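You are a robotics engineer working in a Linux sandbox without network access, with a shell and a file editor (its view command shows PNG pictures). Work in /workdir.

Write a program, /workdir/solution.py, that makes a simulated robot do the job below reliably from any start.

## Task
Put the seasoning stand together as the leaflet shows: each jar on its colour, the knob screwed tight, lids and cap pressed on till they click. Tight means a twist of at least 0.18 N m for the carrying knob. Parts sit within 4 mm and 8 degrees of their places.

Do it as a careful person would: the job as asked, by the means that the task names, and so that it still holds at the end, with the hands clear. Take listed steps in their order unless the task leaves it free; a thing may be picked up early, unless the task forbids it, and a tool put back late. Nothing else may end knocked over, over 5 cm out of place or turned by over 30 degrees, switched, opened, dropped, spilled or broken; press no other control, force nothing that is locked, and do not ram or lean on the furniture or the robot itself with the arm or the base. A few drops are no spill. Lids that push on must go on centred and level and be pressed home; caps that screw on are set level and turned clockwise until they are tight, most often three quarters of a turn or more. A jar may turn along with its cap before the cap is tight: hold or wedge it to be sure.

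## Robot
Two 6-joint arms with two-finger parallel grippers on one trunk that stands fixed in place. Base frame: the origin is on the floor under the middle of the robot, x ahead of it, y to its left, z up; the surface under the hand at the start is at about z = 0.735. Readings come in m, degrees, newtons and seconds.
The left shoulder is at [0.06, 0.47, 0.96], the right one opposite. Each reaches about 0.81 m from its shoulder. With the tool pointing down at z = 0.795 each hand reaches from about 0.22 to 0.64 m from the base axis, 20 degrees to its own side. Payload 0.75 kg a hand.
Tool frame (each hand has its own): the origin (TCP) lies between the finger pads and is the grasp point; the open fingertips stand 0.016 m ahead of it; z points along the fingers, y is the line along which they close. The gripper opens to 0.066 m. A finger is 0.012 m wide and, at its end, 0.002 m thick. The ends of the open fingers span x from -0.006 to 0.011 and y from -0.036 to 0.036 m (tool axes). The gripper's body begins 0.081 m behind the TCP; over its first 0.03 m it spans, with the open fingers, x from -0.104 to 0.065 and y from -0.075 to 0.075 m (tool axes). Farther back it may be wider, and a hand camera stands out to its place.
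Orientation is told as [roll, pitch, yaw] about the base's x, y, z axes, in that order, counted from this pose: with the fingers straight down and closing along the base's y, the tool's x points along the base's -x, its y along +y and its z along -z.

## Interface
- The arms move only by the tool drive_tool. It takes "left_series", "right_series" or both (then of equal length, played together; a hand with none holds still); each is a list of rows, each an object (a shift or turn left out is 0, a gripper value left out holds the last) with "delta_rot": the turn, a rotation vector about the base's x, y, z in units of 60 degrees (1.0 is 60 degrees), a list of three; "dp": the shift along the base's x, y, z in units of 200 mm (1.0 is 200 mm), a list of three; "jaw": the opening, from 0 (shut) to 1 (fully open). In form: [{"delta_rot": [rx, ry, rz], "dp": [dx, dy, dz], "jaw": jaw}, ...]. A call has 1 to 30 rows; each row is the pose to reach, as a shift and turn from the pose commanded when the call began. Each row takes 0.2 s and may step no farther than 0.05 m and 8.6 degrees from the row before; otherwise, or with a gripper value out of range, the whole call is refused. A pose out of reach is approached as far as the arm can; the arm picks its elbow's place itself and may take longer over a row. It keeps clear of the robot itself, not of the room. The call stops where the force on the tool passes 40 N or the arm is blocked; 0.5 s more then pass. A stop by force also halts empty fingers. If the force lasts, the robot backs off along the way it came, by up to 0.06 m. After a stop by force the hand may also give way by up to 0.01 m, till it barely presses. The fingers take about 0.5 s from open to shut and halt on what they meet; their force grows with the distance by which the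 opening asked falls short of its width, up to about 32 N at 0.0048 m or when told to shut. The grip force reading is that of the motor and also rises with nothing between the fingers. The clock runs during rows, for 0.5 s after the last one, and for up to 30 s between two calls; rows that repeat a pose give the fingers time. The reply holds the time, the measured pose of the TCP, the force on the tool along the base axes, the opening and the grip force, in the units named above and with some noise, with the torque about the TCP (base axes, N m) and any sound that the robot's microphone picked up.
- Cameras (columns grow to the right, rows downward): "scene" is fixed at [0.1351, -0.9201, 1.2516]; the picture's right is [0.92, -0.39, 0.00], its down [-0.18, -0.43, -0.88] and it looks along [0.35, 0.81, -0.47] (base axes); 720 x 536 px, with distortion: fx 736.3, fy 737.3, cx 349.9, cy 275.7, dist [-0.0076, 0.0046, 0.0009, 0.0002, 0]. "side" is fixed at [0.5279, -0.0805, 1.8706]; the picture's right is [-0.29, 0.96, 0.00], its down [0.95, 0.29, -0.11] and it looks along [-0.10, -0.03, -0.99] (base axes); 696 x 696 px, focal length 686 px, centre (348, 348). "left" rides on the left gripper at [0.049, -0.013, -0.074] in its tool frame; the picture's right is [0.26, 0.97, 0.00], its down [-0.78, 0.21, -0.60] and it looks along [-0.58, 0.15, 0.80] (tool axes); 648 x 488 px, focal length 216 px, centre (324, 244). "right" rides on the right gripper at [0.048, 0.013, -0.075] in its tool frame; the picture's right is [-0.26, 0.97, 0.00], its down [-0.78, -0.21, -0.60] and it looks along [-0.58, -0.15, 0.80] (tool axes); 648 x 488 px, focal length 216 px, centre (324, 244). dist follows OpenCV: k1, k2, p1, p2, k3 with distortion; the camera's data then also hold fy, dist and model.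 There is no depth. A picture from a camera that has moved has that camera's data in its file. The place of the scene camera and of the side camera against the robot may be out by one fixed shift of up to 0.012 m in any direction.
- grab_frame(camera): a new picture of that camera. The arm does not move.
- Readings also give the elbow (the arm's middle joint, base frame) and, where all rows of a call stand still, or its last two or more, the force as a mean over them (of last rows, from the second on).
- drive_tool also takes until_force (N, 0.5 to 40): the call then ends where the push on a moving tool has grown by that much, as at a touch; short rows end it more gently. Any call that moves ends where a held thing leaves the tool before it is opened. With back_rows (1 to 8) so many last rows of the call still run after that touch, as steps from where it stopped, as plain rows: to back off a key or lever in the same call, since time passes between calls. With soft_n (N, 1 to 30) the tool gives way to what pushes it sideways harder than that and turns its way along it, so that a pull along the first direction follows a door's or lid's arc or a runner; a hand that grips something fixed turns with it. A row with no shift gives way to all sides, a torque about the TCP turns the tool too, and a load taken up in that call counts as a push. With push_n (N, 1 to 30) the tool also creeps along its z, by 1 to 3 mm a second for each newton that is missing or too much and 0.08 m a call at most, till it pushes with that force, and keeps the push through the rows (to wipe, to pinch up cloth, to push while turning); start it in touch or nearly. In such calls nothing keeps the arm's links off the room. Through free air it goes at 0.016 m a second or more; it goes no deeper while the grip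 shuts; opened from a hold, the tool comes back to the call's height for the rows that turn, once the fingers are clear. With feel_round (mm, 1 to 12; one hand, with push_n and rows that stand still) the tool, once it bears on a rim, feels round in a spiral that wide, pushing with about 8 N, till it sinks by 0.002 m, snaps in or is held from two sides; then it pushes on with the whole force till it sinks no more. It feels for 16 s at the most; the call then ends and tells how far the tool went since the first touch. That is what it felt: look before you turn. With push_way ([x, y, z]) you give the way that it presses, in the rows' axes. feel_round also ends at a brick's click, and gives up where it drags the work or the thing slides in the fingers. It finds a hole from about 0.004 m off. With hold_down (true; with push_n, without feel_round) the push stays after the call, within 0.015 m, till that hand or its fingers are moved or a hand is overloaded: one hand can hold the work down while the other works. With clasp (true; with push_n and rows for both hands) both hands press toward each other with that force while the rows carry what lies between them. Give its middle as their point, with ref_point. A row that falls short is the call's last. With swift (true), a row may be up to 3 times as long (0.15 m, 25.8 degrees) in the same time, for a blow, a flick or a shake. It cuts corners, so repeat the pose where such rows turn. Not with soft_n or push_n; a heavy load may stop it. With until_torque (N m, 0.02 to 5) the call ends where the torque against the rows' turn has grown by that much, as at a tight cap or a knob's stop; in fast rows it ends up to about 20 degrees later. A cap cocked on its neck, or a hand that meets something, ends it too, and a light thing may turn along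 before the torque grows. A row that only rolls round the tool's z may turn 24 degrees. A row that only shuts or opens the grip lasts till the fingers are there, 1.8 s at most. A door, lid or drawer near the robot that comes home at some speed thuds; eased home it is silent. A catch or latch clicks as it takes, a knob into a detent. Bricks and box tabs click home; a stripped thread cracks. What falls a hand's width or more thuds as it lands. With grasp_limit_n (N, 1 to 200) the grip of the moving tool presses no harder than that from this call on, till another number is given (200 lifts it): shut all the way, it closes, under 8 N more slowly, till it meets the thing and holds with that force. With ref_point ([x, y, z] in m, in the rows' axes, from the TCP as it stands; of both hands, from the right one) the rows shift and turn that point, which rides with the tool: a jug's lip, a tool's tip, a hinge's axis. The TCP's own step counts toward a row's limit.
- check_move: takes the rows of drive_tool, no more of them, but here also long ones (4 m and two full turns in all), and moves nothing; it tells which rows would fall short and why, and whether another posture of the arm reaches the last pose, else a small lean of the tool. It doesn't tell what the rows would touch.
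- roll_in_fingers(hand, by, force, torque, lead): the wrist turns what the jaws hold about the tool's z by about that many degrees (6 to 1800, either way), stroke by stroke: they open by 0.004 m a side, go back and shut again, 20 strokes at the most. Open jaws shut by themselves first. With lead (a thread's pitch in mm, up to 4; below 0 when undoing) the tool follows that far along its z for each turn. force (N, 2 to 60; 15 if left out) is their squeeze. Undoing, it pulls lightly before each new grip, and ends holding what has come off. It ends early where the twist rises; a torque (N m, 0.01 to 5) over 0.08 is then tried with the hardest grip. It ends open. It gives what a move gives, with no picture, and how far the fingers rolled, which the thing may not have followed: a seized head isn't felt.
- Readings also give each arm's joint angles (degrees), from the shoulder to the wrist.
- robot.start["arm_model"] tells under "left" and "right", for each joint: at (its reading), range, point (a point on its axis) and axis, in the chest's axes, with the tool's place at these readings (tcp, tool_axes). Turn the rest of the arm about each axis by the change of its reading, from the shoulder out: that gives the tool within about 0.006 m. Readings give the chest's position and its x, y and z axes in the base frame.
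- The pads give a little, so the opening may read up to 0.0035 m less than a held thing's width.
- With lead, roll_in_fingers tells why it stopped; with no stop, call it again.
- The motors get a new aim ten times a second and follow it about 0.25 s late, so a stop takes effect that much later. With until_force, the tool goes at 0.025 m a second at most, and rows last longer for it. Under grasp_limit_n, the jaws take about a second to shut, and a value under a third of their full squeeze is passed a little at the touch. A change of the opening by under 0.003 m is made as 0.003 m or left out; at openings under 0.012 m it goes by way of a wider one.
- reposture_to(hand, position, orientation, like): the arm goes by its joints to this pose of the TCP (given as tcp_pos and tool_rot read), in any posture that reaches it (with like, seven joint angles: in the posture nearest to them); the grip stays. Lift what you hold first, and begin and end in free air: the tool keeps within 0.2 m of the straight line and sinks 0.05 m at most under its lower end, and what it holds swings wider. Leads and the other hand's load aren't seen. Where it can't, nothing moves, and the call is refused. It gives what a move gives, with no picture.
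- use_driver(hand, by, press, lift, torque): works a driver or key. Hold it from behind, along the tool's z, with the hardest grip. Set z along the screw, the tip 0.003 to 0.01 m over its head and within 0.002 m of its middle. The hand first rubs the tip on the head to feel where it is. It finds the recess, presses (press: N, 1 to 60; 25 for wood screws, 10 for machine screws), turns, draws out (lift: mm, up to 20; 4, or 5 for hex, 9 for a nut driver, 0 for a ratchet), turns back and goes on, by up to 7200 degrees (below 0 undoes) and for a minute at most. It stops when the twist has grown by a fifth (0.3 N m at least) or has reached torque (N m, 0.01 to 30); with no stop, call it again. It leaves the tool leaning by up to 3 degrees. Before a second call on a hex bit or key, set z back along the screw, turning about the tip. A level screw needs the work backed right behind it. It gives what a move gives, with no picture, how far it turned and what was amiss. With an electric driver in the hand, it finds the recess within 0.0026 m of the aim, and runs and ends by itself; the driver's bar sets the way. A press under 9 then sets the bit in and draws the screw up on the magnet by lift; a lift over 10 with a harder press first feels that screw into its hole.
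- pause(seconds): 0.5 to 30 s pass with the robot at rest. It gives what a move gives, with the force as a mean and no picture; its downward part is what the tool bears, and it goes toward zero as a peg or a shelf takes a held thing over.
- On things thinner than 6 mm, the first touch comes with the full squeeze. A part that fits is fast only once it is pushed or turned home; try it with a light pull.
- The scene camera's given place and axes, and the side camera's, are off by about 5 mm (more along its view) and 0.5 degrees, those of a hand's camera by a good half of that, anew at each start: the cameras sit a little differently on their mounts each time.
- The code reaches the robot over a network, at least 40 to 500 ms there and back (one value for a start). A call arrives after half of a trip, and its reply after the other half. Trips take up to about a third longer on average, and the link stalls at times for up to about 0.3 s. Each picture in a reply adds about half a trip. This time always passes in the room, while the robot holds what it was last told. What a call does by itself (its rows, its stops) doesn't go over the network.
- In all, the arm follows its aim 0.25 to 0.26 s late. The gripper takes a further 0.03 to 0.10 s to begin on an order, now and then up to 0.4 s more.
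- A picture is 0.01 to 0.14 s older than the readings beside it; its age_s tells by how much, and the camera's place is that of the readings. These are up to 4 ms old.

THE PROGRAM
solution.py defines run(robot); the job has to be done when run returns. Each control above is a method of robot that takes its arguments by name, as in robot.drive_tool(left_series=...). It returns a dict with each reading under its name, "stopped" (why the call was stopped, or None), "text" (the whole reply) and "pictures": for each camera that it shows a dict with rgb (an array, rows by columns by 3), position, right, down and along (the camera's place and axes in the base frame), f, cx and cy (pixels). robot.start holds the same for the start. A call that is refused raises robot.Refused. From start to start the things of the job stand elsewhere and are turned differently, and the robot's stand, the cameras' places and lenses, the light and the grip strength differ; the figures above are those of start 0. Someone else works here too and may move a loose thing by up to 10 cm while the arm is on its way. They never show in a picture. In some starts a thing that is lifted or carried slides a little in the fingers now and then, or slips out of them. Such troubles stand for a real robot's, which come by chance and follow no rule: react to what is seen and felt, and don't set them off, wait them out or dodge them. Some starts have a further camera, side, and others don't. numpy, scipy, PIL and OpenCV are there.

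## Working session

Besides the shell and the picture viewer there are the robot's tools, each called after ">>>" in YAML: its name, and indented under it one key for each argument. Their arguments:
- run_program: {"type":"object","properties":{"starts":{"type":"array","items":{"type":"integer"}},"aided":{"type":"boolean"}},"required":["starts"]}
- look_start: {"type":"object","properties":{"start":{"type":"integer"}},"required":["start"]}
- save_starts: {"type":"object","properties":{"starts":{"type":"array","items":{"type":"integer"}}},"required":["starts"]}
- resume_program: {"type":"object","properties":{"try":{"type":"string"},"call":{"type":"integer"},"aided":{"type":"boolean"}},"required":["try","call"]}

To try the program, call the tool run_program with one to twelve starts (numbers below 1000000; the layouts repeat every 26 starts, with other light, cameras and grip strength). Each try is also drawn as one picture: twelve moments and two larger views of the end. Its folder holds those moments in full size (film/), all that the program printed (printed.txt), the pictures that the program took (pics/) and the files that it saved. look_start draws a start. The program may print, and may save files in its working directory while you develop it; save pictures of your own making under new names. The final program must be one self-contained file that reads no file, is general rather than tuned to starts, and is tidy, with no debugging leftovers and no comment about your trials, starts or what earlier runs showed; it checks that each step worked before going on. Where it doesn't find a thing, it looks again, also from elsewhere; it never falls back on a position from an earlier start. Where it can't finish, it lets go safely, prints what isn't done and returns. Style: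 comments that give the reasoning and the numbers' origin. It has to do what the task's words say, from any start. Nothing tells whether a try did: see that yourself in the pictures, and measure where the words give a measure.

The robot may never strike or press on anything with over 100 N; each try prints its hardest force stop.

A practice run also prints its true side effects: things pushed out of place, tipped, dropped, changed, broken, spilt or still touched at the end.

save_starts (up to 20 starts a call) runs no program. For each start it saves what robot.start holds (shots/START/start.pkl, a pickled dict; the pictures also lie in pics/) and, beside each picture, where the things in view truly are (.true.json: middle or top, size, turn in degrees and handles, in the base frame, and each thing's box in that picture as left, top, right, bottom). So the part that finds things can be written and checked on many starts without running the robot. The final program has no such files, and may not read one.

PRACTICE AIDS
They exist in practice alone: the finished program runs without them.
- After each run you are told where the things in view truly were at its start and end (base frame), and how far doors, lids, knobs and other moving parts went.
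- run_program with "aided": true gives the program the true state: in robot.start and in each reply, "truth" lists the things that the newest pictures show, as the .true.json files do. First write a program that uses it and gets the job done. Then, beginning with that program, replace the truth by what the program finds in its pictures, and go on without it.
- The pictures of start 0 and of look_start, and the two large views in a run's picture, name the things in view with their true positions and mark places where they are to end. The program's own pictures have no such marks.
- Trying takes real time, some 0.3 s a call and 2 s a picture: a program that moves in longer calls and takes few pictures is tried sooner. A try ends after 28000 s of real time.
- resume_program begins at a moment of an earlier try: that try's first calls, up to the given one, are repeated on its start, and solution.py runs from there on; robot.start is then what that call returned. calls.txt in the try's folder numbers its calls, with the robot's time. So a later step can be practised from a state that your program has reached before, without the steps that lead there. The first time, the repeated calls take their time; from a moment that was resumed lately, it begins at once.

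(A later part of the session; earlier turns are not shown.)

View /workdir/v/fin.png

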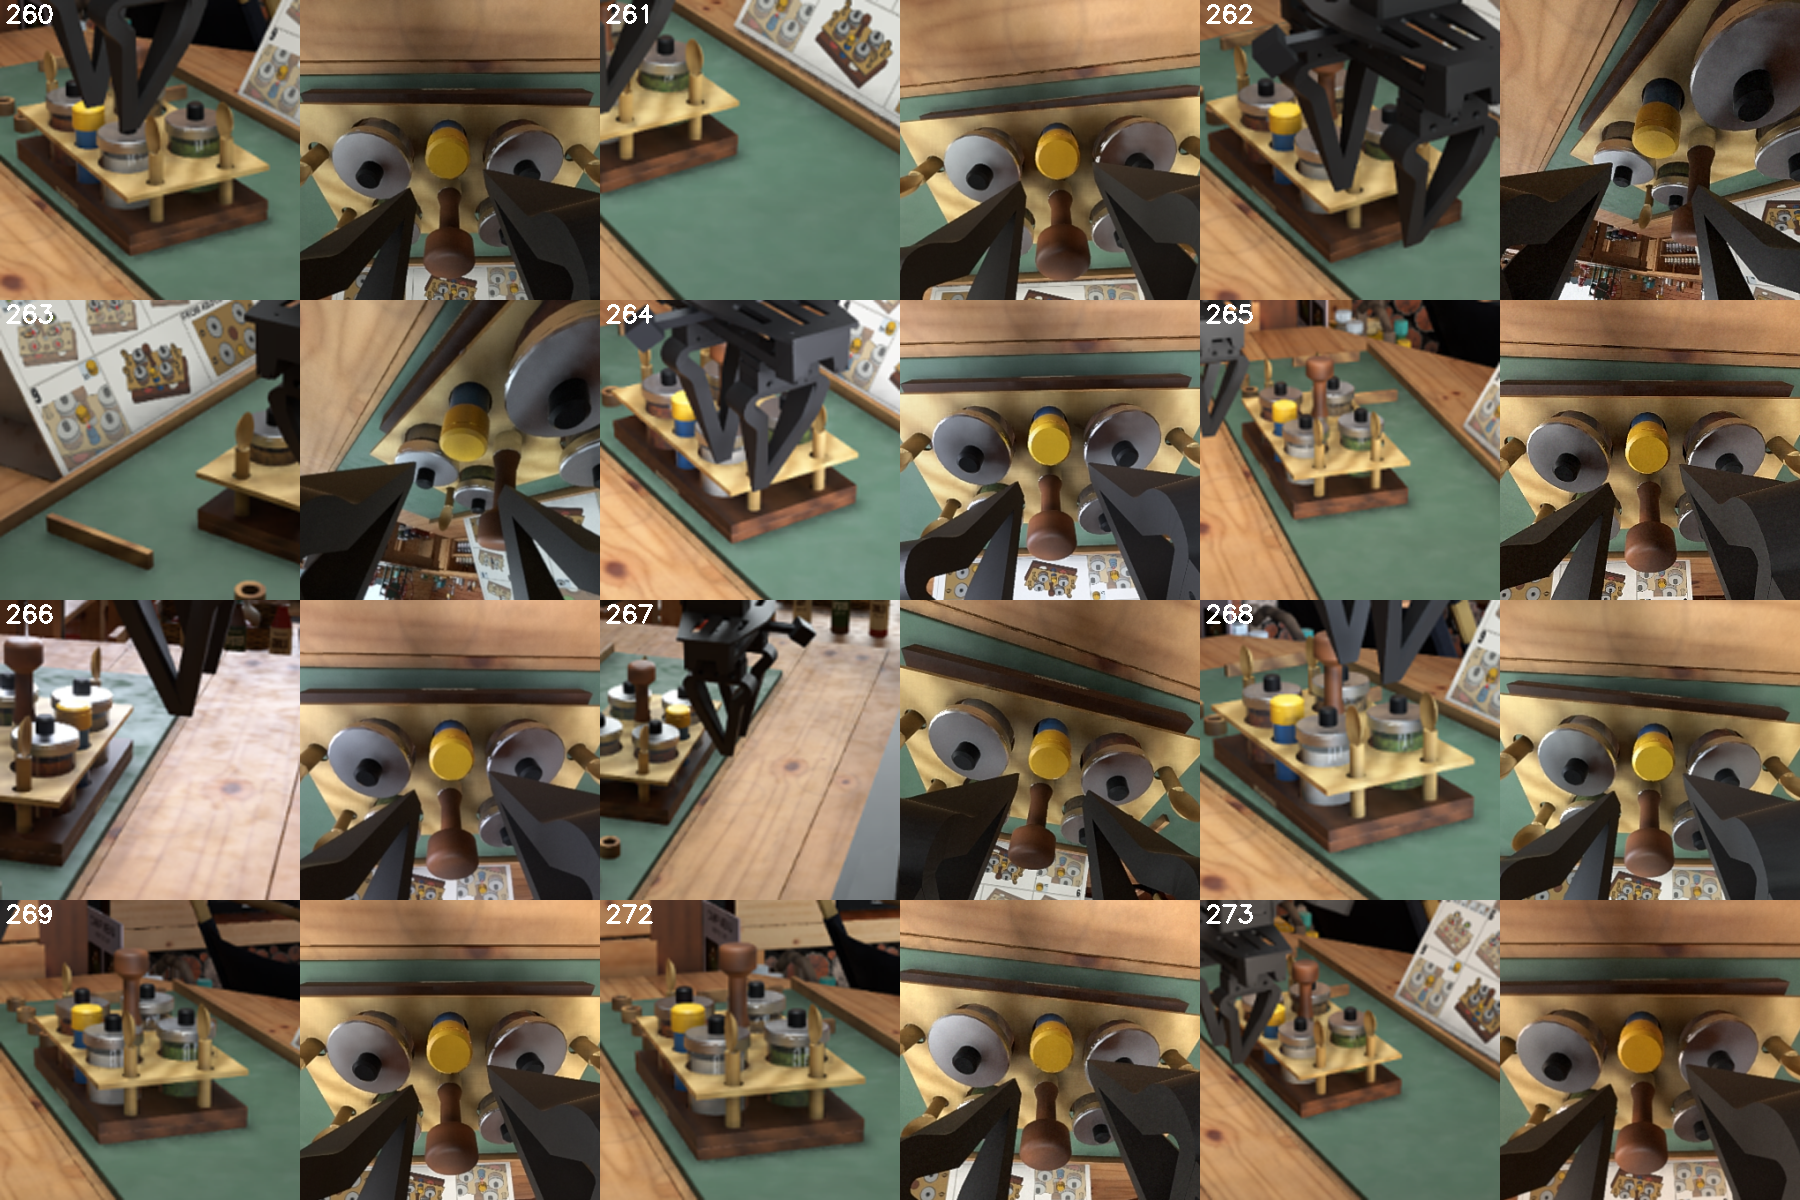

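View /workdir/runs/029_start262/film.png

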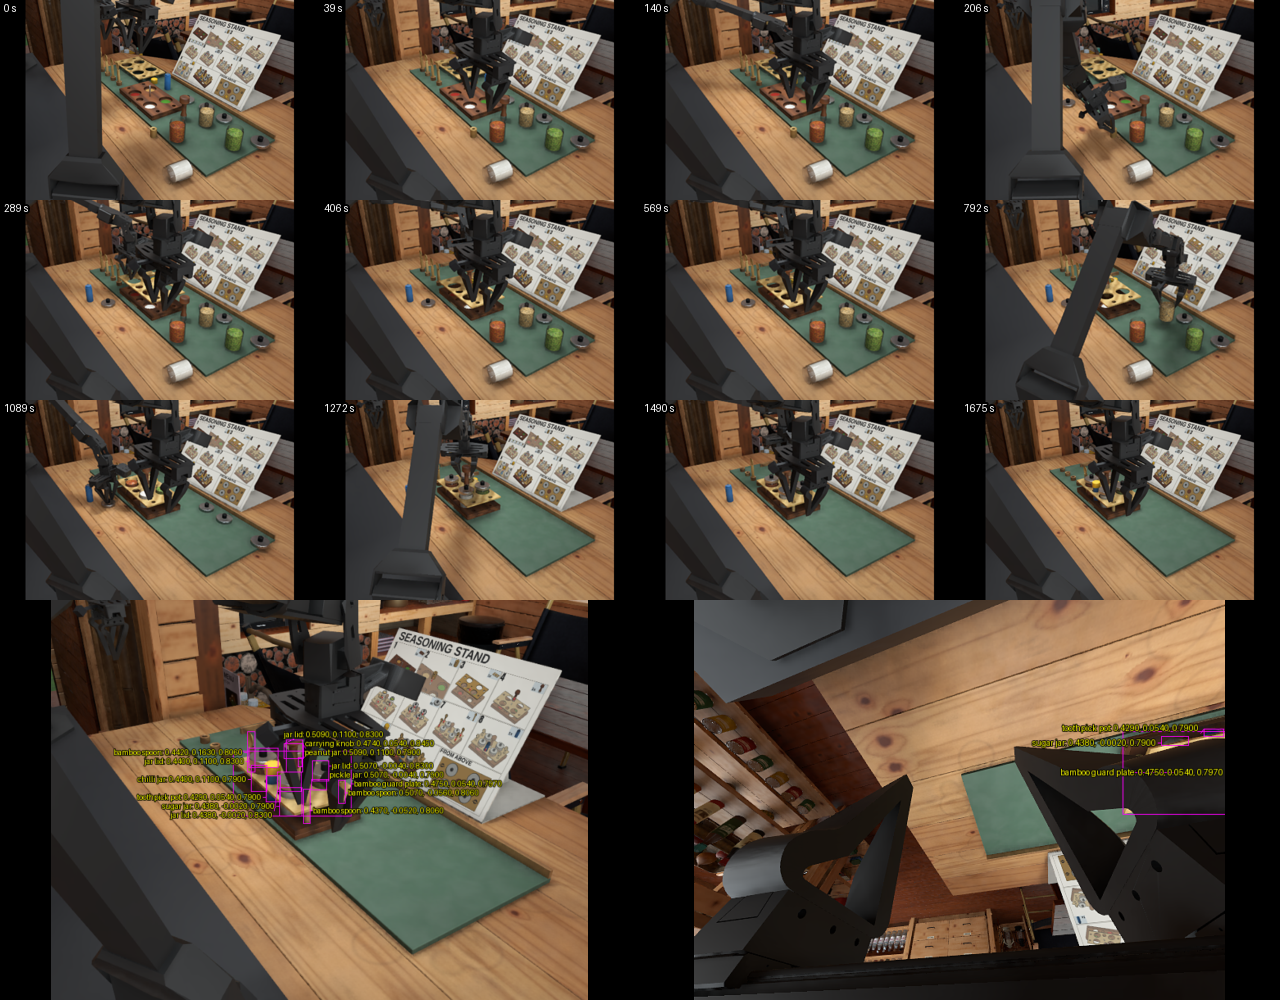

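```bash
cd /workdir && md5sum solution.py final_028.py && python3 -m py_compile solution.py && echo compiled && wc -l solution.py && grep -nE "open\(|pickle|truth|imwrite|\.save\(|np\.load|imread" solution.py | head -20
```

```text
8c21093f167c46ae9acabfb3b2401f5a  solution.py
8c21093f167c46ae9acabfb3b2401f5a  final_028.py
compiled
2267 solution.py
249:CORNERS = {"sugar jar": (-1, -1), "chilli jar": (-1, 1), "pickle jar": (1, -1), "peanut jar": (1, 1)}
1796:         "cap": (0.37, -0.85, 0, 7, 12), "pickle": (0.05, -0.47, 0.1, 12, 30), "chilli": (0.71, -0.22, -0.2, 12, 30),
2026:    for name, kind in {"pot": POT, "cap": CAP, "pickle jar": JAR, "chilli jar": JAR, "sugar jar": JAR,
2059:    jars = ("peanut jar", "pickle jar", "chilli jar", "sugar jar")
2066:              for jar in ("pickle jar", "sugar jar", "peanut jar", "chilli jar")],
```

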